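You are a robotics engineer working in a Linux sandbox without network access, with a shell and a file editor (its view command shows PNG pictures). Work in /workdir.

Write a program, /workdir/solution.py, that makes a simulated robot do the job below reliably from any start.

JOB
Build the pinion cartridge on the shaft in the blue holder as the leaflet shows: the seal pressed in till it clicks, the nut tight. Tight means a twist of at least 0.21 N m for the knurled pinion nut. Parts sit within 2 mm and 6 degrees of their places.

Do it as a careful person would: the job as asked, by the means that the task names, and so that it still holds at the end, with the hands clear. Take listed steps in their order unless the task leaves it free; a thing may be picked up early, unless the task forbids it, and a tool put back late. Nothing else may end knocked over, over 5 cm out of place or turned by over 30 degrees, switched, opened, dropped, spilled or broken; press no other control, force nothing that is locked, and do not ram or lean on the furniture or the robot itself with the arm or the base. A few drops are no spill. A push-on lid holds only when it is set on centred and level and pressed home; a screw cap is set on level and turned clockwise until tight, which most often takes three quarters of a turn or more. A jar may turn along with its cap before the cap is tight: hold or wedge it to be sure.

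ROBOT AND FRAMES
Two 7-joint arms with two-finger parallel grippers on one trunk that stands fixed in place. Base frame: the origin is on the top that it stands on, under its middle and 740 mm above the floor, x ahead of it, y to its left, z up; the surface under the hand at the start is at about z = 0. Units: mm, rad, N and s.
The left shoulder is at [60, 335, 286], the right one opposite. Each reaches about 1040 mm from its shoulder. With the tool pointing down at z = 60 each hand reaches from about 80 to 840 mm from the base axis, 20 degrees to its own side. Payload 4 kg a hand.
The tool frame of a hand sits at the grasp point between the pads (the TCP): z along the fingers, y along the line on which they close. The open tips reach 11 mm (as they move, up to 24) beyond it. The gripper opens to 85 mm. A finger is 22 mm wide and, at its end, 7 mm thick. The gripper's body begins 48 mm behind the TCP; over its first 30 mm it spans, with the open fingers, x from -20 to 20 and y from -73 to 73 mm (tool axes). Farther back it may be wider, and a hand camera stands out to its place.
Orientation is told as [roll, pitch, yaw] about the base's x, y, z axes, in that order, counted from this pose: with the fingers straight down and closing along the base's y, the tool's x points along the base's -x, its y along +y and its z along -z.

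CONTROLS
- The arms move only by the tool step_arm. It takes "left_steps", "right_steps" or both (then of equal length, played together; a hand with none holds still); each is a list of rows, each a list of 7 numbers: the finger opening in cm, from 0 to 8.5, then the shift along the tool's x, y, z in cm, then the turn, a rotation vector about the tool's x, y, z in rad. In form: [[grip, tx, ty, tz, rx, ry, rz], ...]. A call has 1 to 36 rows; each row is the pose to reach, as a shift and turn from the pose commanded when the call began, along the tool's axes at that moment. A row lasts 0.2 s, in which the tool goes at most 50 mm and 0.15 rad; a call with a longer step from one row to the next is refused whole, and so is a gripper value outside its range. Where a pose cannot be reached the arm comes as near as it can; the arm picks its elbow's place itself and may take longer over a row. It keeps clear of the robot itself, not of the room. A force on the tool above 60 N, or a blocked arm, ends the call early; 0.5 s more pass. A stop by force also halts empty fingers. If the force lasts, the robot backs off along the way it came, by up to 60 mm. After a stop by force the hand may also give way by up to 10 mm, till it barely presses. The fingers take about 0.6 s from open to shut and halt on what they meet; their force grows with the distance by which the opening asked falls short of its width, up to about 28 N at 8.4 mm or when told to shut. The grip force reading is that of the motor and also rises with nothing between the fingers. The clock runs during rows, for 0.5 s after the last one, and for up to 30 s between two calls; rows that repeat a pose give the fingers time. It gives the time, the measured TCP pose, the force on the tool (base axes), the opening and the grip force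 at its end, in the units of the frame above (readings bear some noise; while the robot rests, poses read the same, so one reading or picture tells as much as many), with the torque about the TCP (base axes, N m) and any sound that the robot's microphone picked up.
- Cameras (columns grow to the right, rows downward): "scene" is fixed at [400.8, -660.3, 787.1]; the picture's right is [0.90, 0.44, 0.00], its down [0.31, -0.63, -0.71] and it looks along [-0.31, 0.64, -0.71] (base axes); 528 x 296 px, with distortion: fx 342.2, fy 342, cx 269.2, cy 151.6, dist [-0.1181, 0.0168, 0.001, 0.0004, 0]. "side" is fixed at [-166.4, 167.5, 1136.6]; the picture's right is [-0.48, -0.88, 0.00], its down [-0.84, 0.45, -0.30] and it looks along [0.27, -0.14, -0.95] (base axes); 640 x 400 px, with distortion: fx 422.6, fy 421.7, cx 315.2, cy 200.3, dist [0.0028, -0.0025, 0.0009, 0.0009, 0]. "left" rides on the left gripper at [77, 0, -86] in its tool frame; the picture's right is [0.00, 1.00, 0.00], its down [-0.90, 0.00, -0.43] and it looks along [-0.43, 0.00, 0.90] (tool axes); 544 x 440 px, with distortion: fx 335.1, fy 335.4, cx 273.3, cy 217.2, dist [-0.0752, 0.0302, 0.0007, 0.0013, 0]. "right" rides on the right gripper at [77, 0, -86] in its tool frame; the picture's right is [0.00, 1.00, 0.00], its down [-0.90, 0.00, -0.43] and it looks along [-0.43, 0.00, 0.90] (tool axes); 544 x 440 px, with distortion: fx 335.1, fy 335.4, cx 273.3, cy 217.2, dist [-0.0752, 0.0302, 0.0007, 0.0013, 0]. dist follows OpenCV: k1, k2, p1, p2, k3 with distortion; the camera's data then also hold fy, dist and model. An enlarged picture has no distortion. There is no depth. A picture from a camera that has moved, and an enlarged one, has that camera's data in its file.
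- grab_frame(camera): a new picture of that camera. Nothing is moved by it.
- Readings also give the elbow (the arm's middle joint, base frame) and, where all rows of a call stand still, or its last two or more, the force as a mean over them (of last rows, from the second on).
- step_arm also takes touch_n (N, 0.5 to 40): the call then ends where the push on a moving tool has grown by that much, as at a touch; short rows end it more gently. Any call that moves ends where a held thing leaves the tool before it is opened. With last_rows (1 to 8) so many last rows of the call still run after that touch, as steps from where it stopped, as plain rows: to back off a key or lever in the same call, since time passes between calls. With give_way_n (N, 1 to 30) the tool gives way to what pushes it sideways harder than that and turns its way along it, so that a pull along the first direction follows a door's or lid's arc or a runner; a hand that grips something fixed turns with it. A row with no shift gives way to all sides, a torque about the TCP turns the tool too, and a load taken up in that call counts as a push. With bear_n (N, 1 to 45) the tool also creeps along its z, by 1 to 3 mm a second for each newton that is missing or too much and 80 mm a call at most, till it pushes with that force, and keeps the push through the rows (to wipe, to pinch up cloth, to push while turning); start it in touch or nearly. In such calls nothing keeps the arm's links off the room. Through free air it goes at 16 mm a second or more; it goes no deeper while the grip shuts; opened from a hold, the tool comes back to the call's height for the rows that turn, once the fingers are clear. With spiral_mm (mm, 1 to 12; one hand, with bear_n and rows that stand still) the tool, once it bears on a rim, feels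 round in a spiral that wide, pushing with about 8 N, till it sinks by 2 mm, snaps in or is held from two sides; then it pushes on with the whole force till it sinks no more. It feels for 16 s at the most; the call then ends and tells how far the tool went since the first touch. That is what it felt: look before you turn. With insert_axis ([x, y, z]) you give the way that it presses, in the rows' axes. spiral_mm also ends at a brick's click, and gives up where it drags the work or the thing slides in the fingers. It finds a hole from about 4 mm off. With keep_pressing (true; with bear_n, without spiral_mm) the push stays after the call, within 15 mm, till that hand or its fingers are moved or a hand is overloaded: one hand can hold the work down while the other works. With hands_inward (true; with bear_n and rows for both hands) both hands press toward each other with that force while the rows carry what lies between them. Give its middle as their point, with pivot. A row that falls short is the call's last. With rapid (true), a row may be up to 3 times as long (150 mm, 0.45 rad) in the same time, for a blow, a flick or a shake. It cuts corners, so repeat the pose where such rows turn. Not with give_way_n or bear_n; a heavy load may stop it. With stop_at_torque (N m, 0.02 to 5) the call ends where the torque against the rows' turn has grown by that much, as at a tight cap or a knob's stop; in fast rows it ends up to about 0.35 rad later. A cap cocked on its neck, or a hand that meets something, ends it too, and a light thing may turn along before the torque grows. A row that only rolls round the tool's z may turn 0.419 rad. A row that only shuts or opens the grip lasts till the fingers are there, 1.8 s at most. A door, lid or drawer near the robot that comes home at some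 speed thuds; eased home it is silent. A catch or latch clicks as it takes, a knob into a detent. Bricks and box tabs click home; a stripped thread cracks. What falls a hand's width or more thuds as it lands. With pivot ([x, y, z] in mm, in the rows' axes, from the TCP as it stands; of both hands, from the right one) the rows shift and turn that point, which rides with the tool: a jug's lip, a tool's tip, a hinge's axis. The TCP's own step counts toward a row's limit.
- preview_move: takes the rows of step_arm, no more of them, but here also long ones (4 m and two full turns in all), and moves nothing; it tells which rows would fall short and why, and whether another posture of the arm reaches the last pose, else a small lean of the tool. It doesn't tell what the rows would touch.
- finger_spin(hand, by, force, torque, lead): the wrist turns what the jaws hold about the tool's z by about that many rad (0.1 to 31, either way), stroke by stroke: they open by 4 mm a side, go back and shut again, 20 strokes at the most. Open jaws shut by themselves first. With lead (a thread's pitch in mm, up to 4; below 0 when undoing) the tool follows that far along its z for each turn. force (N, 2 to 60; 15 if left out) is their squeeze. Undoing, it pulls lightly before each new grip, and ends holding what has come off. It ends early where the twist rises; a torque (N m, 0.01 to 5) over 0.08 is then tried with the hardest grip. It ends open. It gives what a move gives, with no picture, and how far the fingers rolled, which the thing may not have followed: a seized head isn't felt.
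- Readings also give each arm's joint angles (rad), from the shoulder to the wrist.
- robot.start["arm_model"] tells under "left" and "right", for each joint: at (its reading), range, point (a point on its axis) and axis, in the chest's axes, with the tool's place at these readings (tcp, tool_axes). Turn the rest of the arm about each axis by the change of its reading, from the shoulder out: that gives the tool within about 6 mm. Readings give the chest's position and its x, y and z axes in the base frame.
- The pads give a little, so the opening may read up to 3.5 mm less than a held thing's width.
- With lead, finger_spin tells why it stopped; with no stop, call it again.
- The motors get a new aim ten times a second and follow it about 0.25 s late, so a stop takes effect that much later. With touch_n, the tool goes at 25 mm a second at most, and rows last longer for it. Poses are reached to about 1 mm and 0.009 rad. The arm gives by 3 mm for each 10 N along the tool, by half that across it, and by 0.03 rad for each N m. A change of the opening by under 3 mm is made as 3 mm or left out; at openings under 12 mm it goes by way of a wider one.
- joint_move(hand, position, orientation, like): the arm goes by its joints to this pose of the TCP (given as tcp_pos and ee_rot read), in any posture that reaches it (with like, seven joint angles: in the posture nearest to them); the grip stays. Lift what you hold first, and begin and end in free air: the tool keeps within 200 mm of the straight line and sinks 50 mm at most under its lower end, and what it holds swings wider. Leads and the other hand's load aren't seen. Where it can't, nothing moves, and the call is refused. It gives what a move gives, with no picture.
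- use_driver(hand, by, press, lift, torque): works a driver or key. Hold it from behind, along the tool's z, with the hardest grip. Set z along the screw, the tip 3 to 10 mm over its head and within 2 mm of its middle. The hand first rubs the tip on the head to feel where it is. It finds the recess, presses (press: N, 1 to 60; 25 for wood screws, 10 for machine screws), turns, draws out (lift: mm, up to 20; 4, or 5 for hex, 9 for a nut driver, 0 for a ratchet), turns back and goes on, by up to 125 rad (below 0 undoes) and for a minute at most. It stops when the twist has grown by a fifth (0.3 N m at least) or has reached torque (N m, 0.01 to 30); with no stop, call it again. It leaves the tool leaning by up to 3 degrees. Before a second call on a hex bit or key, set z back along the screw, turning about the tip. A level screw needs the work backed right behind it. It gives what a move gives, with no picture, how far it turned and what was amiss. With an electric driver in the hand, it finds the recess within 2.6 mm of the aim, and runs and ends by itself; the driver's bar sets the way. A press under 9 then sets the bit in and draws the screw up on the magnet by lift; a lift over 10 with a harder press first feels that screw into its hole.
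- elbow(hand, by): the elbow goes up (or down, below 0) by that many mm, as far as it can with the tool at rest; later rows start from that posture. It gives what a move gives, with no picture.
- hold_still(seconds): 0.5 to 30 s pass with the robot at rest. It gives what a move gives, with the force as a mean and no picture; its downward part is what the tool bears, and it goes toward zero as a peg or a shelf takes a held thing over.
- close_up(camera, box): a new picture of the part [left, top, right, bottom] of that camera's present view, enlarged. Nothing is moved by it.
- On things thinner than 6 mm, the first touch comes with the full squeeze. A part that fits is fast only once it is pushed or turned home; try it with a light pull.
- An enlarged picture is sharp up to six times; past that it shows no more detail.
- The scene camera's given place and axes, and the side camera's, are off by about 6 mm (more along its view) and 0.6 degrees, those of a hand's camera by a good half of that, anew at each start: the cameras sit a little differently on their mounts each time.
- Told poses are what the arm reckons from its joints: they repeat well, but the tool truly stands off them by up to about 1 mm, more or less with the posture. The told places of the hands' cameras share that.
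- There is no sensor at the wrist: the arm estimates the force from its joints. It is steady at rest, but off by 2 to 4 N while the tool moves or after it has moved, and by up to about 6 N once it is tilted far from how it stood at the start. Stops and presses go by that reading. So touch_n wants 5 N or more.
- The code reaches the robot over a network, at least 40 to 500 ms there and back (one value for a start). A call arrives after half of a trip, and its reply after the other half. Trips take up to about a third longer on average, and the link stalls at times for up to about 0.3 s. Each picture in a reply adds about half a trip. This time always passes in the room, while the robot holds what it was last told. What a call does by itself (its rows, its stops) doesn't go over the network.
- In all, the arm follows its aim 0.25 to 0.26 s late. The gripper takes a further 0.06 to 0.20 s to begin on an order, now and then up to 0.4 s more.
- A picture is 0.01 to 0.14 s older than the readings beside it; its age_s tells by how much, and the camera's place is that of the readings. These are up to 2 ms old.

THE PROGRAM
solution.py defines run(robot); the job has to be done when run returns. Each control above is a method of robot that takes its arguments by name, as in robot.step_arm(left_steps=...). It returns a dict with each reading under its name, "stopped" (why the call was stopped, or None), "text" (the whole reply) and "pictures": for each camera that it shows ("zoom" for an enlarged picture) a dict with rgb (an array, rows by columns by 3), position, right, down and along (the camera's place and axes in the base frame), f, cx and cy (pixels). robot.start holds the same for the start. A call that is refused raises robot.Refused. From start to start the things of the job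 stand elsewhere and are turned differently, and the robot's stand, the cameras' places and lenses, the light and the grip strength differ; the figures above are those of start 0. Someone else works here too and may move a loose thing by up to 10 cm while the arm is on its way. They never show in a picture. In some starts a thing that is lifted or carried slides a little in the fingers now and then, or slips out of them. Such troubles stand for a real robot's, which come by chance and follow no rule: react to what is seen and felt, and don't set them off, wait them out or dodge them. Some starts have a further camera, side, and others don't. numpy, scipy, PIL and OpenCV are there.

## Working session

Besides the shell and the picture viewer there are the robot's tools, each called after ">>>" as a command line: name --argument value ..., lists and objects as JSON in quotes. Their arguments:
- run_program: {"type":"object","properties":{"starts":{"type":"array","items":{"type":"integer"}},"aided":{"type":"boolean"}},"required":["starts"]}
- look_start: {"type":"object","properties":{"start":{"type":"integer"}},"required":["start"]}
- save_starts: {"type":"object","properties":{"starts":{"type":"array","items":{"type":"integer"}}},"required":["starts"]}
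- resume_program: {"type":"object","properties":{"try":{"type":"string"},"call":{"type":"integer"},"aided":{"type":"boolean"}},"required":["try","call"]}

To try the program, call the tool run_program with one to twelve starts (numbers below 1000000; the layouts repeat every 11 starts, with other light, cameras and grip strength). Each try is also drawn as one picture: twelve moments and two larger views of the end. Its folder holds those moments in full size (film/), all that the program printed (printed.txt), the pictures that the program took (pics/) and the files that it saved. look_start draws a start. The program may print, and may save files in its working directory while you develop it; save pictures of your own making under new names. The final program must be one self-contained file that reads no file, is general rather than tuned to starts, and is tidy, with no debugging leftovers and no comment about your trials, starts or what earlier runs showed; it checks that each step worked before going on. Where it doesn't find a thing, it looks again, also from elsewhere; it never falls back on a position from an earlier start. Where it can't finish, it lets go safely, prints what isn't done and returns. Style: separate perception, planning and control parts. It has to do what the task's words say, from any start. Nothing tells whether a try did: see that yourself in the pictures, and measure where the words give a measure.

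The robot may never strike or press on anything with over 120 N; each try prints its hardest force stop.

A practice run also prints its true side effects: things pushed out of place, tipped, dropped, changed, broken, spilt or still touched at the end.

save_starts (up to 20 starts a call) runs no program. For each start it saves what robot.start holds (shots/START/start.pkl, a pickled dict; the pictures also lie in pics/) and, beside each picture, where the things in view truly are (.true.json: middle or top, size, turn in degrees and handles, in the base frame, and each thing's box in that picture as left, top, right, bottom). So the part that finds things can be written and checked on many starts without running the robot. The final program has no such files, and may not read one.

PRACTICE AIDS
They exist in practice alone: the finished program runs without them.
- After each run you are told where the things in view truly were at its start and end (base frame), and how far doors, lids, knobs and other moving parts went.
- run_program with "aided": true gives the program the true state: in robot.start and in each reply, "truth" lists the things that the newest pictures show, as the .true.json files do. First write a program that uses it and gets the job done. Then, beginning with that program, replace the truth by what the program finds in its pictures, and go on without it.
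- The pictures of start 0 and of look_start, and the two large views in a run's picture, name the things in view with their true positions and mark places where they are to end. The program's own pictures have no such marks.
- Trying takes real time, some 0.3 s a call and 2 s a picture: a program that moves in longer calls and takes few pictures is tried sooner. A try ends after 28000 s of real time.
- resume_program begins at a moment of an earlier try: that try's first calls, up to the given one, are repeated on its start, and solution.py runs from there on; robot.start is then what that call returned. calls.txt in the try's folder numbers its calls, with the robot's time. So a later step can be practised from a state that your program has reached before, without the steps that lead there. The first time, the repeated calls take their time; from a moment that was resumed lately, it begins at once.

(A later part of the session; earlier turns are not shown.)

```bash
cd /workdir && cat src/bench.py src/tactics.py
```

```text
from scipy.spatial import Delaunay
from plan import *
from parts import *

class Bench:
    """What is known of the work: where the shaft stands, what is on it, and where the loose parts lie."""

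    def __init__(self, planner):
        self.planner = planner
        self.tip = None
        self.phase = 0.0            # of the shaft's splines
        self.mouth = np.zeros(3)    # from the shaft's tip to the middle of the cage, which has some play
        self.holder_yaw = 0.0
        self.outward = 0.0          # the way along x to the bench's front edge
        self.edge = 0.0             # x of that edge: a guess till it has been felt
        self.places = {}
        self.first_places = {}
        self.last_places = {}
        self.dropped = set()        # parts that may have fallen over
        self.fitted = []

    @property
    def axis(self):
        return self.tip * [1, 1, 0]

    def note_holder(self, middle, yaw):
        self.tip, self.holder_yaw = np.append(middle, SHAFT_TOP), yaw
        self.planner.allow(middle + [[-330, -420], [330, 420]])
        self.update()

    def note(self, part, foot):
        self.places.pop(part, None)
        self.places[part] = self.last_places[part] = foot
        self.first_places.setdefault(part, foot)
        self.planner.admit(foot, part.radius)
        self.update()

    def ways_to_lie(self, parts):
        return [way for part in parts for way in (part.after_a_fall() if part in self.dropped else [part])]

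    def as_it_lies(self, part):
        return next(known for known in self.places if known == part)

    def forget(self, part):
        self.places.pop(part, None)
        self.update()

    def forget_around(self, point):
        """Doubt the places of the parts near this point."""
        for part, foot in list(self.places.items()):
            if np.hypot(*(foot - point)[:2]) < 130:
                self.forget(part)

    def note_tip(self, seen):
        if seen.match > 0.55:
            self.tip = np.append(seen.foot[:2], SHAFT_TOP)

    def note_mouth(self, seen):
        if seen.match > 0.55:
            self.mouth = (seen.foot - self.tip) * [1, 1, 0]

    def centre_for(self, part):
        """The point on which a part is centred: the small cup goes into the cage, the others go onto the shaft."""
        return self.tip + self.mouth * (part is SMALL_CUP)

    def left_near_shaft(self, part, within=45):
        last = self.last_places.get(part)
        return part not in self.places and last is not None and np.hypot(*(last - self.tip)[:2]) < within

    def is_threaded(self, part):
        """Whether the part left the fingers with the shaft already through its bore."""
        return self.left_near_shaft(part, 5) and self.last_places[part][2] < SHAFT_TOP - 2

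    def close_survey(self):
        """With the parts found, the arms may go low between them."""
        feet = np.array([self.tip, *self.places.values()])[:, :2]
        self.planner.allow(np.vstack([feet - 100, feet + 100]))
        self.planner.strip = np.array([feet[:, 0].min() - 70, feet[:, 0].max() + 70])
        self.planner.floor = 0.0
        self.outward = np.sign(self.rib_posts()[:, 0].mean() - self.tip[0])     # the shim board lies in front
        self.edge = feet[(self.outward * feet[:, 0]).argmax(), 0] + 80 * self.outward

    def may_hold_part(self, point):
        return self.tip is None or 40 < np.hypot(*(point - self.tip)[:2]) < 560

    def likelihood(self, spots, parts):
        """How likely each spot is to hold what is missing: in front of the robot, round the holder, where it was."""
        if self.tip is None:
            return np.exp(-(((spots[:, :2] - (160, 0)) / (110, 450)) ** 2).sum(1))
        around = 1 / (1 + (np.abs((spots - self.tip)[:, :2] / (200, 350)) ** 6).sum(1)) ** 2
        return sum(0.05 * around + 1 / (1 + (np.hypot(*(spots - self.last_places[part])[:, :2].T) / 120) ** 8)
                   if part in self.last_places else around for part in parts)

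    def rib_posts(self):
        return np.array([(*foot[:2], 30, 0, part.shelf)
                         for part, foot in self.first_places.items() if part.shelf]).reshape(-1, 5)

    def free_ribs(self):
        return [foot for part, foot in self.first_places.items() if part.shelf and part in self.fitted]

    def board_yaw(self):
        """The turn of the tool at which the fingers close across the ribs, that is, along the board."""
        ribs = self.rib_posts()[:, :2]
        x, y = np.linalg.svd(ribs - ribs.mean(0))[2][0]
        return np.arctan2(x, -y)

    def posts(self, without=None):
        """The loose parts, as upright posts."""
        return np.array([(*foot[:2], part.radius, 0, foot[2] + part.height)
                         for part, foot in self.places.items() if part != without]).reshape(-1, 5)

    def shaft_posts(self):
        return np.array([(*self.tip[:2], radius, 0, top) for radius, top in SHAFT_STEPS])

    def all_posts(self, without=None):
        return np.vstack([self.posts(without), self.rib_posts(), self.planner.tower, self.planner.fixed_posts])

    def free_spots(self, part, near, room=22):
        """Bare spots among the laid-out parts with this much room round the part, the nearest first."""
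        corners = np.array([foot[:2] for foot in self.first_places.values()])
        spots = np.mgrid[-200:201:25, -350:351:25, 0:1].reshape(3, -1).T + self.axis
        spots = spots[(Delaunay(corners).find_simplex(spots[:, :2]) >= 0)
                      & (post_gap(spots, self.all_posts(without=part)).min(1) > part.radius + room)]
        return spots[np.argsort(np.linalg.norm(spots - near, axis=1))]

    def by_edge(self, y, inside):
        return np.array([self.edge - inside * self.outward, y, 0.0])

    def lanes(self):
        """Places along the edge, as far as the parts are laid out."""
        ys = [foot[1] for foot in self.first_places.values()]
        return np.arange(min(ys), max(ys), 20)

    def strokes(self, part, goal):
        """What it costs to slide a part to the goal, and the stops for the first stroke, the best first."""
        xs = np.arange(30, np.abs(self.planner.strip - self.edge).max(), 20)
        spots = np.array([self.places[part], goal, *(self.by_edge(y, x) for x in xs for y in self.lanes())]) * [1, 1, 0]
        posts = self.all_posts(without=part)
        room = post_gap(spots + UP, posts) - part.radius
        # The part must not touch anything, and the hand wants more room beside what is tall.
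        toll = 1 + np.exp((6 - room) / 3).sum(1) + np.exp((np.minimum(posts[:, 4], 60) - room) / 15).sum(1)
        lengths = np.linalg.norm(spots[:, None] - spots, axis=-1)
        steps = np.where(lengths < 46, 20 + lengths * (toll[:, None] + toll), np.inf)
        onward = dijkstra(steps, indices=1)
        total = np.where(onward < onward[0], steps[0] + onward, np.inf)
        return onward[0], spots[np.argsort(total)[:min(np.isfinite(total).sum(), 6)]]

    def update(self):
        """Tell the planner what stands on the bench."""
        self.planner.things = np.vstack([self.posts(), self.rib_posts()])
        if self.tip is None:
            return
        holder = np.array([(0, 0, 50, 0, 9), (0, 0, 38, 0, 42)] + [
            (sx * x, sy * y, r, 0, top) for sx in (-1, 1) for sy in (-1, 1)
            for x, y, r, top in ((41, 41, 11, 12), (36, 22, 15, 9), (22, 36, 15, 9))], float)
        holder[:, :2] = holder[:, :2] @ rot(self.holder_yaw * UP)[:2, :2].T + self.tip[:2]
        stack = [(*self.tip[:2], part.width / 2, 0, part.seat + part.height) for part in self.fitted]
        stack += [(*self.tip[:2], CAGE.radius, 0, 53)] * (CAGE in self.fitted)
        self.planner.tower = np.vstack([holder, self.shaft_posts()] + stack)
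from bench import *

ALL_YAWS = np.radians(np.arange(-180, 180, 15))
FINE_YAWS = np.radians(np.arange(-180, 180, 10))
RIB_YAWS = FINE_YAWS[np.abs(np.cos(FINE_YAWS)) > 0.75]
LOOK_LEANS = np.radians([30, 26, 34, 38])
CRAMPED_LEANS = np.radians([30, 36, 42, 48])
SHIFT_LEANS = np.radians([-30, -25, -20, -10, 0, 10, 20, 25, 30, 40])
SPIN_LEANS = np.radians([0, -3, 3, -5, 5, -7, 7, -10, 10])
LOW_LEANS = np.radians([-45, 64])       # beyond these, the hand's body meets the bench
SIXTH = np.pi / 3
NUT_FIRST_TURN = 1.1
NUDGE_TURN = 0.6
HOOK_DEPTH = 4.0
SLIDE_OPENING = 27.0


def hold_offset(axes, leans, part):
    """From the part's foot to the TCP, so that the lower corners of the pads grip it a little past its middle."""
    slope = np.maximum(np.abs(np.tan(leans)), 1e-6)
    past = np.minimum(part.bite / slope, PAD_HALF_WIDTH * np.cos(leans))
    side = np.where(leans >= 0, 1., -1.)[..., None]
    corner = (part.hold - past * slope)[..., None] * UP - side * past[..., None] * unit(axes[..., 0] * [1, 1, 0])
    return corner + side * PAD_HALF_WIDTH * axes[..., 0] - tip_reach(part.gripped) * axes[..., 2]


class Tactics:
    """Chooses the hand and the stance for each step of the job."""

    def __init__(self, planner, bench):
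        self.planner, self.bench = planner, bench

    def upright(self, hand, part, foot, rises, yaws, leans, posts, twists=0):
        """Stances that hold the part level at these heights above foot, turned by twists about its axis."""
        rises, twists = np.broadcast_arrays(rises, twists)

        def waypoints(axes, leans):
            turns = rot(twists[:, None] * UP) @ axes
            return foot + hold_offset(turns, leans + 0 * rises, part) + rises[:, None] * UP, turns
        return self.planner.stances(hand, yaws, leans, waypoints, hand_balls(part.opening), posts,
                                    lambda leans: 6 * (not part.turn) * np.abs(leans - np.radians(part.leans[0])))

    def cornered(self, hand, corners, yaws, leans, opening, posts, twists=0):
        """Stances with the lower corners of the leaning finger tips about these points, turned there by twists."""
        def waypoints(axes, leans):
            turns = rot(np.broadcast_to(twists, len(corners))[:, None] * UP) @ axes
            return (corners - 2.5 * unit(turns[..., 0] * [1, 1, 0]) + PAD_HALF_WIDTH * turns[..., 0]
                    - tip_reach(opening) * turns[..., 2]), turns
        return self.planner.stances(hand, yaws, leans, waypoints, hand_balls(opening), posts,
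                                    lambda leans: 12 * np.abs(leans - LOOK_LEANS[0]))

    def on_bench(self, hand, part, foot, leans):
        """Stances to take or to leave a loose part: above it, half way down, and round it."""
        posts = np.vstack([self.bench.posts(without=part), self.planner.tower])
        rises = (part.height - part.hold + 45, 15, 0)
        if foot[2] > 11:
            # On a rib, a part is best taken with the fingers closing squarely across that.
            square = self.bench.board_yaw()
            stances = [replace(stance, cost=stance.cost + 14 * max(abs(wrap(stance.yaw - square, np.pi)) - 0.35, 0))
                       for stance in self.upright(hand, part, foot, rises, square + RIB_YAWS, leans, posts)]
            return sorted(stances, key=lambda stance: stance.cost)
        posts = np.vstack([posts, self.bench.rib_posts()])
        if part.heading is None:
            return self.upright(hand, part, foot, rises, FINE_YAWS, leans, posts)
        # From its side, a part comes up with the end on top over which the wrist leans.
        stances = self.upright(hand, part, foot, rises, part.heading + np.array([0, np.pi]), leans, posts)
        return [stance for stance in stances if (stance.lean > 0) == (np.cos(stance.yaw - part.heading) > 0)]

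    def on_shaft(self, hand, part, yaws, leans):
        """Stances to bring a part down over the shaft; for the nut, to give it its first turn too."""
        posts = np.vstack([self.bench.posts(without=part), self.bench.shaft_posts()])
        twists = (0, 0, -NUT_FIRST_TURN / 2, -NUT_FIRST_TURN) if part is NUT else 0
        rises = (165, 130, 130, 130) if part is NUT else (165, 130, part.lowest)
        return self.upright(hand, part, self.bench.axis, rises, yaws, leans, posts, twists)

    def followed(self, firsts, seconds):
        """Those first stances that a second one can follow at the same lean, with the cost of that added."""
        found = []
        for lean in {second.lean for second in seconds}:
            matching = [second for second in seconds if second.lean == lean][:30]
            for first in [first for first in firsts if first.lean == lean][:40]:
                onward = min(second.cost + 0.4 * self.planner.travel(first.postures[0], second.postures[0])
                             for second in matching)
                found.append(replace(first, cost=first.cost + onward))
        return found

    def best_hand(self, options, ready):
        """From one list of stances for each hand, the one with the best stance; ready are the hands already in use."""
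        return min(options, key=lambda stances: min(
            (self.planner.effort(stance) + (stance.hand not in ready) for stance in stances), default=np.inf))

    def carry(self, part, foot, ready):
        """One hand's stances to take a part from foot: to the shaft, or, if it has fallen over, to be tipped up."""
        leans = np.radians(part.leans)
        options = [self.on_bench(hand, part, foot, leans) for hand in HANDS]
        return self.best_hand(options if part.turn else [
            takes and self.followed(takes, self.on_shaft(hand, part, ALL_YAWS, leans))
            for hand, takes in zip(HANDS, options)], ready)

    def shift(self, part, spot, leans, ready):
        """One hand's stances to take a part from where it lies to another spot."""
        options = [self.on_bench(hand, part, self.bench.places[part], leans) for hand in HANDS]
        return self.best_hand([takes and self.followed(takes, self.on_bench(hand, part, spot, leans))
                               for hand, takes in zip(HANDS, options)], ready)

    def relay(self, part, ready):
        """Stances to take a part that is awkward to reach, and a spot for it that is not."""
        bench = self.bench
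        for spot in bench.free_ribs() if part.shelf else bench.free_spots(part, bench.places[part])[:48:4]:
            stances = self.shift(part, spot, SHIFT_LEANS, ready)
            if stances and self.carry(part, spot, ready):
                return stances, spot
        return [], None

    def drag(self, part, ready):
        """Stances that hook the shut finger tips into the bore of a hemmed-in part, and a spot to draw it to."""
        foot, posts = self.bench.places[part], self.bench.all_posts(without=part)
        for spot in self.bench.free_spots(part, foot)[:40:2]:
            room = post_gap(np.linspace(foot, spot, 16) + UP, posts).min(1)
            if room.min() < min(room[0] - 1, part.radius + 4) or not self.carry(part, spot, ready):
                continue
            corners = np.array([foot + 45 * UP, foot, spot, spot + 45 * UP]) + (part.height - HOOK_DEPTH) * UP
            yaws = np.arctan2(*(spot - foot)[1::-1]) + np.radians(np.arange(-60, 61, 15))
            options = [self.cornered(hand, corners, yaws, CRAMPED_LEANS, 0, posts) for hand in HANDS]
            stances = self.best_hand(options, ready)
            if stances:
                return stances, spot
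        return [], None

    def at_edge(self, hand, part, foot, shifts=0):
        """Stances to take an overhanging part: above it, round it, and then shifted inward by so many mm."""
        yaws, outward = [np.pi * (self.bench.outward > 0)], self.bench.outward
        places = foot + np.array([(0, 0, 55), (0, 0, 0), (-outward * shifts, 0, 0)])
        self.planner.admit(foot, 70)
        self.planner.allow(foot[:2] + [[-100], [100]])

        def waypoints(axes, leans):
            return places + hold_offset(axes, leans, part), axes
        return self.planner.stances(hand, yaws, np.radians(part.leans), waypoints, hand_balls(part.opening),
                                    self.bench.all_posts(without=part))

    def feel_for_edge(self, part, ready):
        """Stances to feel for the bench's edge, where a part can well be slid to and be taken to the shaft from."""
        bench, part = self.bench, part.overhanging()
        hands = [hand for hand in HANDS if self.on_shaft(hand, part, ALL_YAWS, np.radians(part.leans))]
        stances = []
        for y in bench.lanes():
            found = [stance for hand in hands for stance in self.at_edge(hand, part, bench.by_edge(y, -50), 100)[:1]]
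            way = found and bench.strokes(part, bench.by_edge(y, 25))[0] / 200
            stances += [replace(stance, cost=stance.cost + way + (stance.hand not in ready)) for stance in found]
        return stances

    def stroke(self, part, stop, hands, yaws=ALL_YAWS):
        """Stances that press both finger tips on a flat part and slide it to this stop."""
        foot = self.bench.places[part]
        corners = np.array([foot + 40 * UP, foot, stop, stop + 40 * UP]) + part.height * UP
        posts = self.bench.all_posts(without=part)
        return [stance for hand in hands
                for stance in self.cornered(hand, corners, yaws, CRAMPED_LEANS, SLIDE_OPENING, posts)]

    def settle(self, hand, part, lean):
        """Stances to lower a fallen part, taken at this lean, tipped up till it touches the bench; and the spot."""
        lean = np.clip(lean + np.radians(-part.turn if lean > 0 else part.turn), *LOW_LEANS)
        tipped, foot = replace(part, hold=2.5, bite=1.5, height=30, heading=None), self.bench.last_places[part]
        for spot in [*self.bench.free_spots(part, foot, 45)[::2], *self.bench.free_spots(part, foot)[::2], foot]:
            stances = self.on_bench(hand, tipped, spot, [lean])
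            if stances:
                return stances, spot
        return [], None

    def above(self, part, ready):
        """Stances with the camera above a loose part."""
        corners = self.bench.places[part] + np.outer([part.height + 55], UP)
        return self.best_hand([self.cornered(hand, corners, ALL_YAWS, CRAMPED_LEANS, 60, self.bench.all_posts())
                               for hand in HANDS], ready)

    def over_shaft(self, hands, heights, opening, twists=0):
        """Stances with the finger tips on either side of the shaft at these heights and the camera above it."""
        corners = self.bench.axis + np.outer(heights, UP)
        posts = np.vstack([self.bench.posts(), self.bench.shaft_posts()[:1]])
        return [stance for hand in hands
                for stance in self.cornered(hand, corners, ALL_YAWS, LOOK_LEANS, opening, posts, twists)]

    def round_nut(self, ready):
        """Stances as upright as may be, in which the wrist is free to roll both ways with the nut in the jaws."""
        for sweep in (1.3, 0.8, 0.4):
            rolls = rot(np.array([0, 0, 0.5, 1, 0, -0.5, -1])[:, None] * sweep * UP)
            rises = np.array([175] + [131] * 6)[:, None] * UP

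            def waypoints(axes, leans):
                return self.bench.axis + rises - (tip_reach(NUT.width) - 6) * axes[..., 2], axes @ rolls
            stances = [stance for hand in HANDS for stance in self.planner.stances(
                hand, ALL_YAWS, SPIN_LEANS, waypoints, hand_balls(NUT.width + 16), self.bench.posts(),
                lambda leans: 25 * np.abs(leans) + (hand not in ready))]
            if stances:
                return stances
        return []

    def round_tip(self, hand):
        """Stances that show the shaft's tip to the hand's camera from several sides and distances."""
        sights = np.array([(10, 0, 62)] * 4 + [(10, 35, 62), (10, -35, 62), (-10, 0, 125)], float)
        posts = np.vstack([self.planner.things, self.planner.tower])
        for least_lean, roll in ((15, 0.55), (15, 0.3), (0, 0.55), (0, 0.3)):
            rolls = rot(np.array([0, roll, 0, -roll, 0, 0, 0])[:, None] * UP)

            def waypoints(axes, leans):
                turns = axes @ rolls
                return self.bench.tip - (turns @ sights[..., None])[..., 0], turns
            stances = self.planner.stances(hand, ALL_YAWS, np.radians(np.arange(least_lean, 41, 5)), waypoints,
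                                           hand_balls(85), posts, lambda leans: 5 * np.abs(leans - LOOK_LEANS[0]))
            if stances:
                return stances
        return []
```

```bash
cd /workdir && cat src/parts.py src/plan.py
```

```text
from dataclasses import dataclass, replace
import numpy as np


@dataclass(frozen=True, eq=False)
class Part:
    """A turned part, in mm. Rings, tints and holes are placed by their radius and their height above its foot."""
    name: str
    radius: float
    height: float
    width: float            # across the place where it is gripped
    hold: float             # height from which the pads touch it
    seat: float             # height of its foot above the bench once it is set on
    ledge: float            # height above which the finger tips have to stay on the way there
    rings: tuple            # circular edges that show from above
    tints: tuple            # colours that show from above
    holes: tuple = ()       # circle of six bolt holes, and the radius of each
    shelf: float = 0.0      # height of the rib on which it is laid out
    bite: float = 1.5       # how far the lower corners of the leaning pads reach below hold
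    play: float = 14.0      # how much wider the fingers open to get round it
    squeeze: float = 18.0   # how much narrower than its width the fingers are told to close
    soft: bool = False      # whether it gives way to them
    leans: tuple = (30, 26, 34, 38)     # of the fingers, the best first: at 30 degrees the camera looks down the bore
    hover: float = 138.0    # height of its foot while it is centred on the shaft's tip
    gate: float = 0.0       # height of its foot where the shaft becomes a close fit
    leeway: float = 0.25    # how far off centre it may be there
    likeness: float = 0.55  # least score of its edges in place, where those of other parts look much the same
    outline: tuple = ()     # corners of its side view
    band: tuple = ()        # heights between which it has its width
    underside: tuple = ()   # circular edges that show when it is upside down, if they differ
    colour: str = 'grey'    # of its underside and its flank
    slant: float = 90.0     # degrees by which its axis is off the upright when it lies on its side
    turn: float = 0.0       # degrees by which it has to be tipped, if it has fallen over
    heading: float = None   # where its top points, if it lies on its side

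    def __hash__(self):
        return hash(self.name)

    def __eq__(self, other):
        return isinstance(other, Part) and self.name == other.name

    @property
    def opening(self):
        return self.width + self.play

    @property
    def gripped(self):
        """The opening of the fingers that hold it."""
        return self.width - self.soft * (self.squeeze - 1)

    @property
    def lowest(self):
        """The height down to which its foot can be taken in the fingers."""
        return max(self.seat - 2, self.ledge + 1.5 + self.bite - self.hold)

    def lying_flat(self):
        """A thin part as it is taken from the bare bench: from straight above, with the very tips of the fingers."""
        return replace(self, hold=0.5, bite=0.5, leans=(0,))

    def overhanging(self):
        """A thin part as it is taken at the bench's edge: by the sides of the pads, which reach down past that edge."""
        return replace(self, hold=-10, bite=-5, leans=(38,))

    @property
    def side_view(self):
        """For each circle of its outline as it lies on its side: radius, way along the bench from the grip, height."""
        radii, along = (np.array(self.outline) - (0, np.mean(self.band))).T
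        sin, cos = np.sin(np.radians(self.slant)), np.cos(np.radians(self.slant))
        return np.column_stack([radii, along * sin, along * cos + (radii * sin - along * cos).max()])

    def on_its_side(self):
        radii, along, heights = self.side_view.T
        middle = np.interp(0, along, heights)
        return replace(self, radius=np.hypot(radii, along).max(), height=(heights + radii).max(), hold=middle - 8,
                       bite=3.7, play=14, leans=(30, 45, 15, -30, -15, 0), turn=75, heading=0.0,
                       tints=((3, middle + self.width / 2, self.colour),))

    def upside_down(self):
        radius, level = max(self.outline)
        return replace(self, rings=self.underside, width=2 * radius, hold=max(self.height - level - 5, 3),
                       bite=2, play=min(14, 85 - 2 * radius), leans=(-47,), turn=112,
                       tints=((*np.mean(self.underside[:2], 0), self.colour),))

    def after_a_fall(self):
        """The ways in which it can come to lie."""
        ways = [self, self.underside and self.upside_down(), self.outline and self.on_its_side()]
        return [way for way in ways if way]


THIN_LEANS = (30, 26, 34, 38, 18, 44, 10)

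SHIM = Part('brass shim', radius=19, height=1, width=38, hold=-5.5, seat=38, ledge=38,
            rings=((12.9, 1), (18.9, 1)), tints=((16, 1, 'brass'),),
            shelf=15, leans=THIN_LEANS, gate=70, likeness=0.33)
# A taper squeezes out of the pads, so the large cone is taken by the rib round its foot.
LARGE_CONE = Part('large bearing cone', radius=25, height=16, width=50, hold=0.2, seat=39, ledge=38,
                  rings=((13.54, 16), (16.58, 16), (19.4, 14)), tints=((15, 16, 'grey'), (18.4, 14, 'brass')),
                  bite=0.2, play=8, gate=70, likeness=0.45,
                  outline=((25, 0), (25, 2.5), (19.4, 14), (16.6, 16)), band=(0, 2.5),
                  underside=((13.5, 16), (24.9, 16)))
LARGE_CUP = Part('large bearing cup', radius=26, height=13, width=52, hold=3.5, seat=42, ledge=38,
                 rings=((19.97, 13), (25.03, 13)), tints=((22.5, 13, 'grey'),), leeway=0.4, likeness=0.6,
                 outline=((26, 0), (26, 13)), band=(0, 13), underside=((22.95, 13), (25.4, 13)))
SLEEVE = Part('spacer sleeve', radius=16.5, height=22, width=33, hold=7.5, seat=55, ledge=55,
              rings=((13.68, 22), (16.2, 22)), tints=((14.8, 22, 'grey'),), leeway=0.4, likeness=0.63,
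              outline=((16.5, 0), (16.5, 22)), band=(0, 22))
CAGE = Part('bearing cage', radius=41, height=59, width=59, hold=39.5, seat=44, ledge=52,
            rings=((26.2, 59), (29.4, 59)), tints=((27.8, 59, 'grey'), (24, 40, 'red')), holes=(36, 8, 3.25),
            leeway=0.4, outline=((41, 0), (41, 8), (29.5, 8), (29.5, 59)), band=(8, 51), slant=102.7,
            underside=((26.2, 59), (40.9, 59)), colour='red')
SMALL_CUP = Part('small bearing cup', radius=23.5, height=12, width=47, hold=5, seat=78, ledge=103,
                 rings=((20.45, 12), (23.05, 12)), tints=((21.7, 12, 'grey'),), hover=102.5, leeway=0.2, likeness=0.76,
                 outline=((23.5, 0), (23.5, 12)), band=(0, 12), underside=((17.6, 12), (22.6, 12)))
SMALL_CONE = Part('small bearing cone', radius=22.6, height=15.5, width=45, hold=8, seat=77, ledge=103,
                  rings=((11, 15.7), (22.75, 15.7)), tints=((14, 15, 'grey'),), gate=115, likeness=0.58,
                  outline=((15.3, 0), (17.4, 2), (22.6, 13), (22.6, 15.5)), band=(8, 15.5), slant=65,
                  underside=((10.7, 15.5), (15.3, 15.5), (17.4, 13.5)))
SLINGER = Part('oil slinger', radius=21, height=2, width=42, hold=-5, seat=92.7, ledge=103,
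               rings=((10.38, 2), (20.85, 2)), tints=((15.5, 2, 'grey'),),
               shelf=15, leans=THIN_LEANS, gate=115, likeness=0.45)
SEAL = Part('oil seal', radius=28, height=13, width=56, hold=3.5, seat=97, ledge=103,
            rings=((20, 10), (28, 10)), tints=((24, 10, 'green'),), squeeze=13, soft=True, leeway=0.4,
            outline=((25, 0), (25, 7), (28, 7), (28, 10)), band=(0, 10),
            underside=((16.2, 12.5), (24.15, 12.5), (27.9, 5.3)), colour='green')
FLANGE = Part('drive flange', radius=28, height=25, width=56, hold=15.5, seat=94, ledge=105,
              rings=((10.45, 25), (27.75, 25)), tints=((15, 25, 'grey'),), holes=(22.1, 25, 3.15),
              bite=2.5, leeway=0.4, likeness=0.52,
              outline=((18, 0), (18, 15), (28, 15), (28, 25)), band=(15, 25), slant=56,
              underside=((10.45, 25), (16, 25), (27.75, 10)))
WASHER = Part('washer', radius=15, height=3, width=30, hold=-4.5, seat=119, ledge=119,
              rings=((7.8, 3), (14.7, 3)), tints=((11, 3, 'grey'),), shelf=15, leans=THIN_LEANS, leeway=0.4)
NUT = Part('nut', radius=16, height=16, width=32, hold=6.5, seat=129.5, ledge=122,
           rings=((7.26, 16), (15.1, 16)), tints=((11, 16, 'brass'),), bite=3.5, leeway=0.4,
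           outline=((12, 0), (12, 4), (16, 4), (16, 16)), band=(4, 16),
           underside=((7.8, 16), (11.7, 16)), colour='brass')
LEAFLET_ORDER = (SHIM, LARGE_CONE, LARGE_CUP, SLEEVE, CAGE, SMALL_CUP, SMALL_CONE, SLINGER, SEAL, FLANGE, WASHER, NUT)

SHAFT_TOP = 132.0
SHAFT_STEPS = ((7, 132), (10, 116), (12.5, 71))     # radius and top of the thread, the splines and the journal
TIP_RINGS = ((5.6, 0.0), (6.95, -1.35))     # both edges of the chamfer; in shadow only the outer one shows
SPLINE_RIDGE = (9.2, 116.0)
HOLDER_SIDE = 100.0
NUT_PITCH = 1.5
NUT_TIGHT = 121.5
from dataclasses import dataclass, replace
from scipy.sparse.csgraph import dijkstra
from kin import *

# Balls (x, y, z, radius) in the tool frame that enclose the wrist, the gripper's body and its cameras.
HAND_BALLS = np.array([
    (0, 0, -310, 52), (0, 0, -265, 46), (0, 0, -220, 45), (0, 0, -175, 45), (0, 0, -135, 42),
    (0, 0, -105, 38), (0, 0, -72, 24), (64, -30, -148, 24), (64, 0, -148, 26), (64, 30, -148, 24),
    (85, 0, -97, 21), (58, 0, -112, 14), (-40, 0, -100, 30)], float)
# The trunk as upright posts (x, y, radius, bottom, top) and its leaning mast as balls.
TRUNK_POSTS = np.array([(0, 0, 52, 0, 65), (0, 0, 34, 0, 104), (44, 0, 30, 76, 104), (-42, 0, 30, 76, 104),
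                        (-85, 0, 38, 76, 120)], float)
# The column under each shoulder; the robot keeps a wider berth of its front.
COLUMN_POSTS = np.array([(0, 0, 48, 0, 290), (8, 0, 51, 0, 290)], float)
MAST_BALLS = np.vstack([np.linspace((0, 0, 110, 27), (-161, 0, 715, 30), 20), (-114, 0, 818, 95)])
NO_POSTS = np.zeros((0, 5))


def hand_balls(opening, load=None):
    """The hand with its fingers at this opening, and a load (radius, depth below the tips) if any."""
    half, tip = opening / 2, tip_reach(opening)
    finger = np.array([(0, 26 + half / 2, -62, 24), (0, half + 13, tip - 46, 19)] + [
        (x, half + y, tip - z, r) for x, y, z, r in
        ((-5, 5, 20, 9), (5, 5, 20, 9), (-6.5, 3.5, 6, 6), (6.5, 3.5, 6, 6))])
    balls = [HAND_BALLS, finger, finger * [1, -1, 1, 1]]
    if load is not None:
        radius, depth = load
        balls.append([((radius - 8) * np.cos(a), (radius - 8) * np.sin(a), tip + depth - 6, 10)
                      for a in np.arange(10) * np.pi / 5])
    return np.vstack(balls)


def parked(roll):
    """Postures with the hand well above the bench, facing all ways."""
    shapes = ((0.15, 1.65, 1.34), (-0.1, 1.45, 1.79), (0.35, 1.3, 1.49), (-0.15, 0.9, 1.9), (0.15, 0.4, 0.5))
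    return np.array([(turn, a, 0, b, 0, c, np.clip(roll, -2.6, 2.6))
                     for turn in np.radians(np.arange(-160, 161, 20)) for a, b, c in shapes])


def post_gap(points, posts):
    """Distance of points (..., 3) from each upright post."""
    across = np.hypot(points[..., None, 0] - posts[:, 0], points[..., None, 1] - posts[:, 1]) - posts[:, 2]
    along = np.maximum(posts[:, 3] - points[..., None, 2], points[..., None, 2] - posts[:, 4])
    return np.hypot(np.maximum(across, 0), np.maximum(along, 0)) + np.minimum(np.maximum(across, along), 0)


def ball_gap(points, balls):
    square = (points ** 2).sum(-1)[..., None] - 2 * points @ balls[:, :3].T + (balls[:, :3] ** 2).sum(1)
    return np.sqrt(np.maximum(square, 0)) - balls[:, 3]


@dataclass
class Stance:
    """A way for one hand to do something: the tool's place and axes and the arm's posture at each waypoint."""
    hand: str
    yaw: float
    lean: float
    points: np.ndarray
    turns: np.ndarray
    postures: np.ndarray
    cost: float


class Planner:
    """Chooses postures and joint paths that keep clear of the robot, the work and the room."""

    def __init__(self, start):
        self.arms = {h: Kinematics(start['arm_model'][h], start['chest position']) for h in HANDS}
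        self.posture = {h: np.array(start[h + '_joint angles']) for h in HANDS}
        self.fixed_posts = np.vstack([TRUNK_POSTS] + [
            COLUMN_POSTS + (*kin.shoulder[:2], 0, 0, 0) for kin in self.arms.values()])
        self.random = np.random.default_rng(0)
        self.things = NO_POSTS
        self.tower = NO_POSTS
        self.whim = 0.0          # weight of chance in the choice of stances, raised to try a step another way
        self.missed = []         # postures to which no way was found
        self.floor = 140.0
        self.strip = np.array([0., 300.])
        self.room = np.array([[-60., -450.], [480., 450.]])
        for hand in HANDS:
            centres, radii = self.balls(hand, self.posture[hand], hand_balls(85))
            self.allow(centres[0, :, :2] - radii[:, None] - 30)
            self.allow(centres[0, :, :2] + radii[:, None] + 30)

    def allow(self, points):
        """Widen the floor area within which the arms may move."""
        points = np.vstack([self.room, points])
        self.room = np.array([points.min(0), points.max(0)])

    def admit(self, foot, radius):
        """Let the hands get at a part wherever it has come to lie, with more room the more tries have failed."""
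        reach = max(radius, 25) + 10 * self.whim
        self.strip = np.array([min(self.strip[0], foot[0] - reach), max(self.strip[1], foot[0] + reach)])

    def balls(self, hand, q, shape):
        places, _, tcp, axes = self.arms[hand].forward(q)
        share = np.linspace(0, 1, 7)[:, None]
        upper = places[:, 1, None] + share * (places[:, 3] - places[:, 1])[:, None]
        fore = places[:, 3, None] + share[1:-1] * (places[:, 5] - places[:, 3])[:, None]
        tool = tcp[:, None] + shape[:, :3] @ axes.transpose(0, 2, 1)
        radii = np.concatenate([[56, 52, 47, 47, 47, 47, 56, 50, 45, 45, 45, 48], shape[:, 3]])
        return np.concatenate([upper, fore, tool], 1), radii

    def body(self, hand, q):
        centres, radii = self.balls(hand, q, hand_balls(85))
        return np.column_stack([centres.reshape(-1, 3), np.tile(radii, len(centres))])

    def gap(self, hand, q, shape, posts, others=None, table=False):
        """Least clearance of each posture; others are further balls, such as the other arm."""
        centres, radii = self.balls(hand, q, shape)
        other = self.arms[HANDS[hand == 'left']]
        balls = np.vstack([MAST_BALLS, (*other.shoulder, 58)] + ([] if others is None else [others]))
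        gaps = np.minimum(ball_gap(centres, balls).min(-1), (self.room[1] - centres[..., :2]).min(-1))
        gaps = np.minimum(gaps, (centres[..., :2] - self.room[0]).min(-1))
        # The leaflet's stand may rise beyond the parts, on either side of the bench.
        beyond = np.maximum(centres[..., 0] - self.strip[1], self.strip[0] - centres[..., 0])
        gaps = np.minimum(gaps, np.maximum(0.45 * centres[..., 2] - 0.89 * beyond, centres[..., 2] - 270))
        low = slice(7, None)
        gaps[:, low] = np.minimum(gaps[:, low], post_gap(centres[:, low], np.vstack([self.fixed_posts, posts])).min(-1))
        own = np.linalg.norm(centres[:, 12:, None] - centres[:, None, :5], axis=-1) - radii[:5]
        gaps[:, 12:] = np.minimum(gaps[:, 12:], own.min(-1))
        if table:
            gaps = np.minimum(gaps, centres[..., 2] - self.floor)
        return (gaps - radii).min(1)

    def stances(self, hand, yaws, leans, waypoints, shape, posts, penalty=None):
        """Workable stances, cheapest first; waypoints(axes, leans) gives the TCP's places and the tool's axes."""
        kin = self.arms[hand]
        yaws, leans = (a.ravel() for a in np.meshgrid(yaws, leans))
        axes = rot(yaws[:, None] * UP) @ TOOL_DOWN @ rot(leans[:, None] * [0, 1, 0])
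        points, turns = waypoints(axes[:, None], leans[:, None])
        turns = np.broadcast_to(turns, points.shape + (3,))
        extra = self.whim * self.random.random(len(yaws)) + (0 if penalty is None else penalty(leans))
        pick, swivel, wrist = (a.ravel() for a in np.meshgrid(
            np.arange(len(yaws)), np.radians([0, -20, 20, -45, 45]), [0, 1]))
        reach = np.linalg.norm(points - kin.hand * turns[..., 2] - kin.shoulder, axis=-1)
        within = ((reach > 235) & (reach < kin.upper + kin.fore + 5)).all(1)[pick]
        if not within.any():
            return []
        pick, swivel = pick[within], swivel[within]
        q = kin.seeds(points[pick, 0], turns[pick, 0], swivel, wrist[within])
        keep = kin.slack(q) > -0.03
        pick, q, cost = pick[keep], q[keep, None], (extra[pick] + 1.2 * np.abs(swivel))[keep]
        gap = np.full(len(pick), np.inf)
        for k in range(points.shape[1]):
            if not len(pick):
                return []
            step, miss = kin.solve(q[:, -1], points[pick, k], turns[pick, k], 6)
            gap = np.minimum(gap, self.gap(hand, step, shape, posts))
            keep = (miss < 0.5) & (kin.slack(step) > 0.03) & (step[:, 3] > 0.25) & (gap > 2)
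            q = np.concatenate([q, step[:, None]], 1)[keep]
            pick, cost, gap = pick[keep], cost[keep], gap[keep]
        q = q[:, 1:]
        cost = (cost + 8 * np.maximum(0.25 - kin.slack(q).min(1), 0) + 4 * np.maximum(0.7 - q[:, :, 3].min(1), 0)
                + 3 * np.maximum(1 - gap / 20, 0) ** 2 + 2 * np.maximum(0.25 - np.abs(q[:, :, 1::4]).min((1, 2)), 0)
                + 0.7 * (q[:, 0, 5] < 0))
        return [Stance(hand, yaws[pick[i]], leans[pick[i]], points[pick[i]], turns[pick[i]], q[i], cost[i])
                for i in np.argsort(cost)]

    @staticmethod
    def travel(a, b):
        change = np.abs(np.asarray(a) - b)
        return 0.3 * change.max(-1) + 0.15 * change.sum(-1)

    def misses(self, stance):
        return sum(np.abs(stance.postures[0] - posture).max() < 0.2 for posture in self.missed)

    def effort(self, stance):
        """The stance's own cost together with that of the way to it."""
        return stance.cost + 0.35 * self.travel(stance.postures[0], self.posture[stance.hand]) + 6 * self.misses(stance)

    def route(self, hand, goal, shape, posts):
        """Postures whose straight joins lead clear from the present posture to the goal, or None."""
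        kin, start = self.arms[hand], self.posture[hand]
        idle = HANDS[hand == 'left']
        others = self.body(idle, self.posture[idle])

        def gap(q):
            return self.gap(hand, q, shape, posts, others, table=True)
        ends = np.array([start, goal])
        end_gaps = gap(ends)

        def passes(a, b, margin):
            line = np.linspace(a, b, int(np.abs(a - b).max() / 0.04) + 2)
            away = np.abs(line[:, None] - ends).max(-1)
            return (gap(line) >= np.minimum(margin, (end_gaps - 3 + 60 * away).min(1))).all()
        _, _, tcp, axes = kin.forward(ends)
        raised = np.vstack([kin.solve(ends, tcp + rise * UP, axes, 6)[0] for rise in (50, 110, 200)])
        for margin, count in ((25, 0), (25, 150), (12, 500)):
            drawn = start + self.random.random((count, 1)) * (goal - start)
            drawn += self.random.normal(0, 1, (count, 7)) * self.random.uniform(0.1, 0.7, (count, 1))
            nodes = np.vstack([raised, drawn, parked(ends[:, 6].mean())[:count]])
            nodes = np.vstack([ends, nodes[(kin.slack(nodes) > 0.06) & (nodes[:, 3] > 0.25) & (gap(nodes) > margin)]])
            lengths, checked = self.travel(nodes[:, None], nodes) + 0.2, set()
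            for _ in range(400):
                total, before = dijkstra(lengths, indices=0, return_predecessors=True)
                if np.isinf(total[1]):
                    break
                chain = [1]
                while chain[0]:
                    chain.insert(0, before[chain[0]])
                for a, b in zip(chain, chain[1:]):
                    if (a, b) not in checked and not passes(nodes[a], nodes[b], margin):
                        lengths[a, b] = lengths[b, a] = np.inf
                        break
                    checked.add((a, b))
                else:
                    return self.split(hand, nodes[chain])
        return None

    def split(self, hand, nodes):
        """Cut the joins until the tool stays near the straight line between the ends of each."""
        legs = []
        for a, b in zip(nodes, nodes[1:]):
            tcp = self.arms[hand].forward(np.linspace(a, b, 11))[2]
            bulge = np.linalg.norm(tcp - np.linspace(tcp[0], tcp[-1], 11), axis=1).max()
            direct = bulge < 140 and tcp[:, 2].min() > min(tcp[0, 2], tcp[-1, 2]) - 30
            legs += [b] if direct else self.split(hand, [a, (a + b) / 2, b])
        return legs

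    def rests(self, hand, busy):
        """Resting postures of a hand that leave room for the other arm's postures, best first."""
        others = self.body(HANDS[hand == 'left'], busy)
        now = self.posture[hand]
        q = np.vstack([now, parked(now[6])])
        centres, radii = self.balls(hand, q, hand_balls(85))
        apart = (ball_gap(centres[:, 2:], others).min(-1) - radii[2:]).min(1)
        clear = self.gap(hand, q, hand_balls(85), np.vstack([self.things, self.tower]), table=True)
        clear[0] = np.inf
        inward = np.maximum(1 - centres[:, -1, 1] / self.arms[hand].shoulder[1], 0)
        cost = self.travel(q, now) + 6 * np.maximum(1 - apart / 110, 0) ** 2
        cost[1:] += 0.5 + inward[1:] + (centres[1:, -1, 2] > 800)
        return [q[i] for i in np.argsort(cost) if apart[i] > 12 and clear[i] > 20]
```

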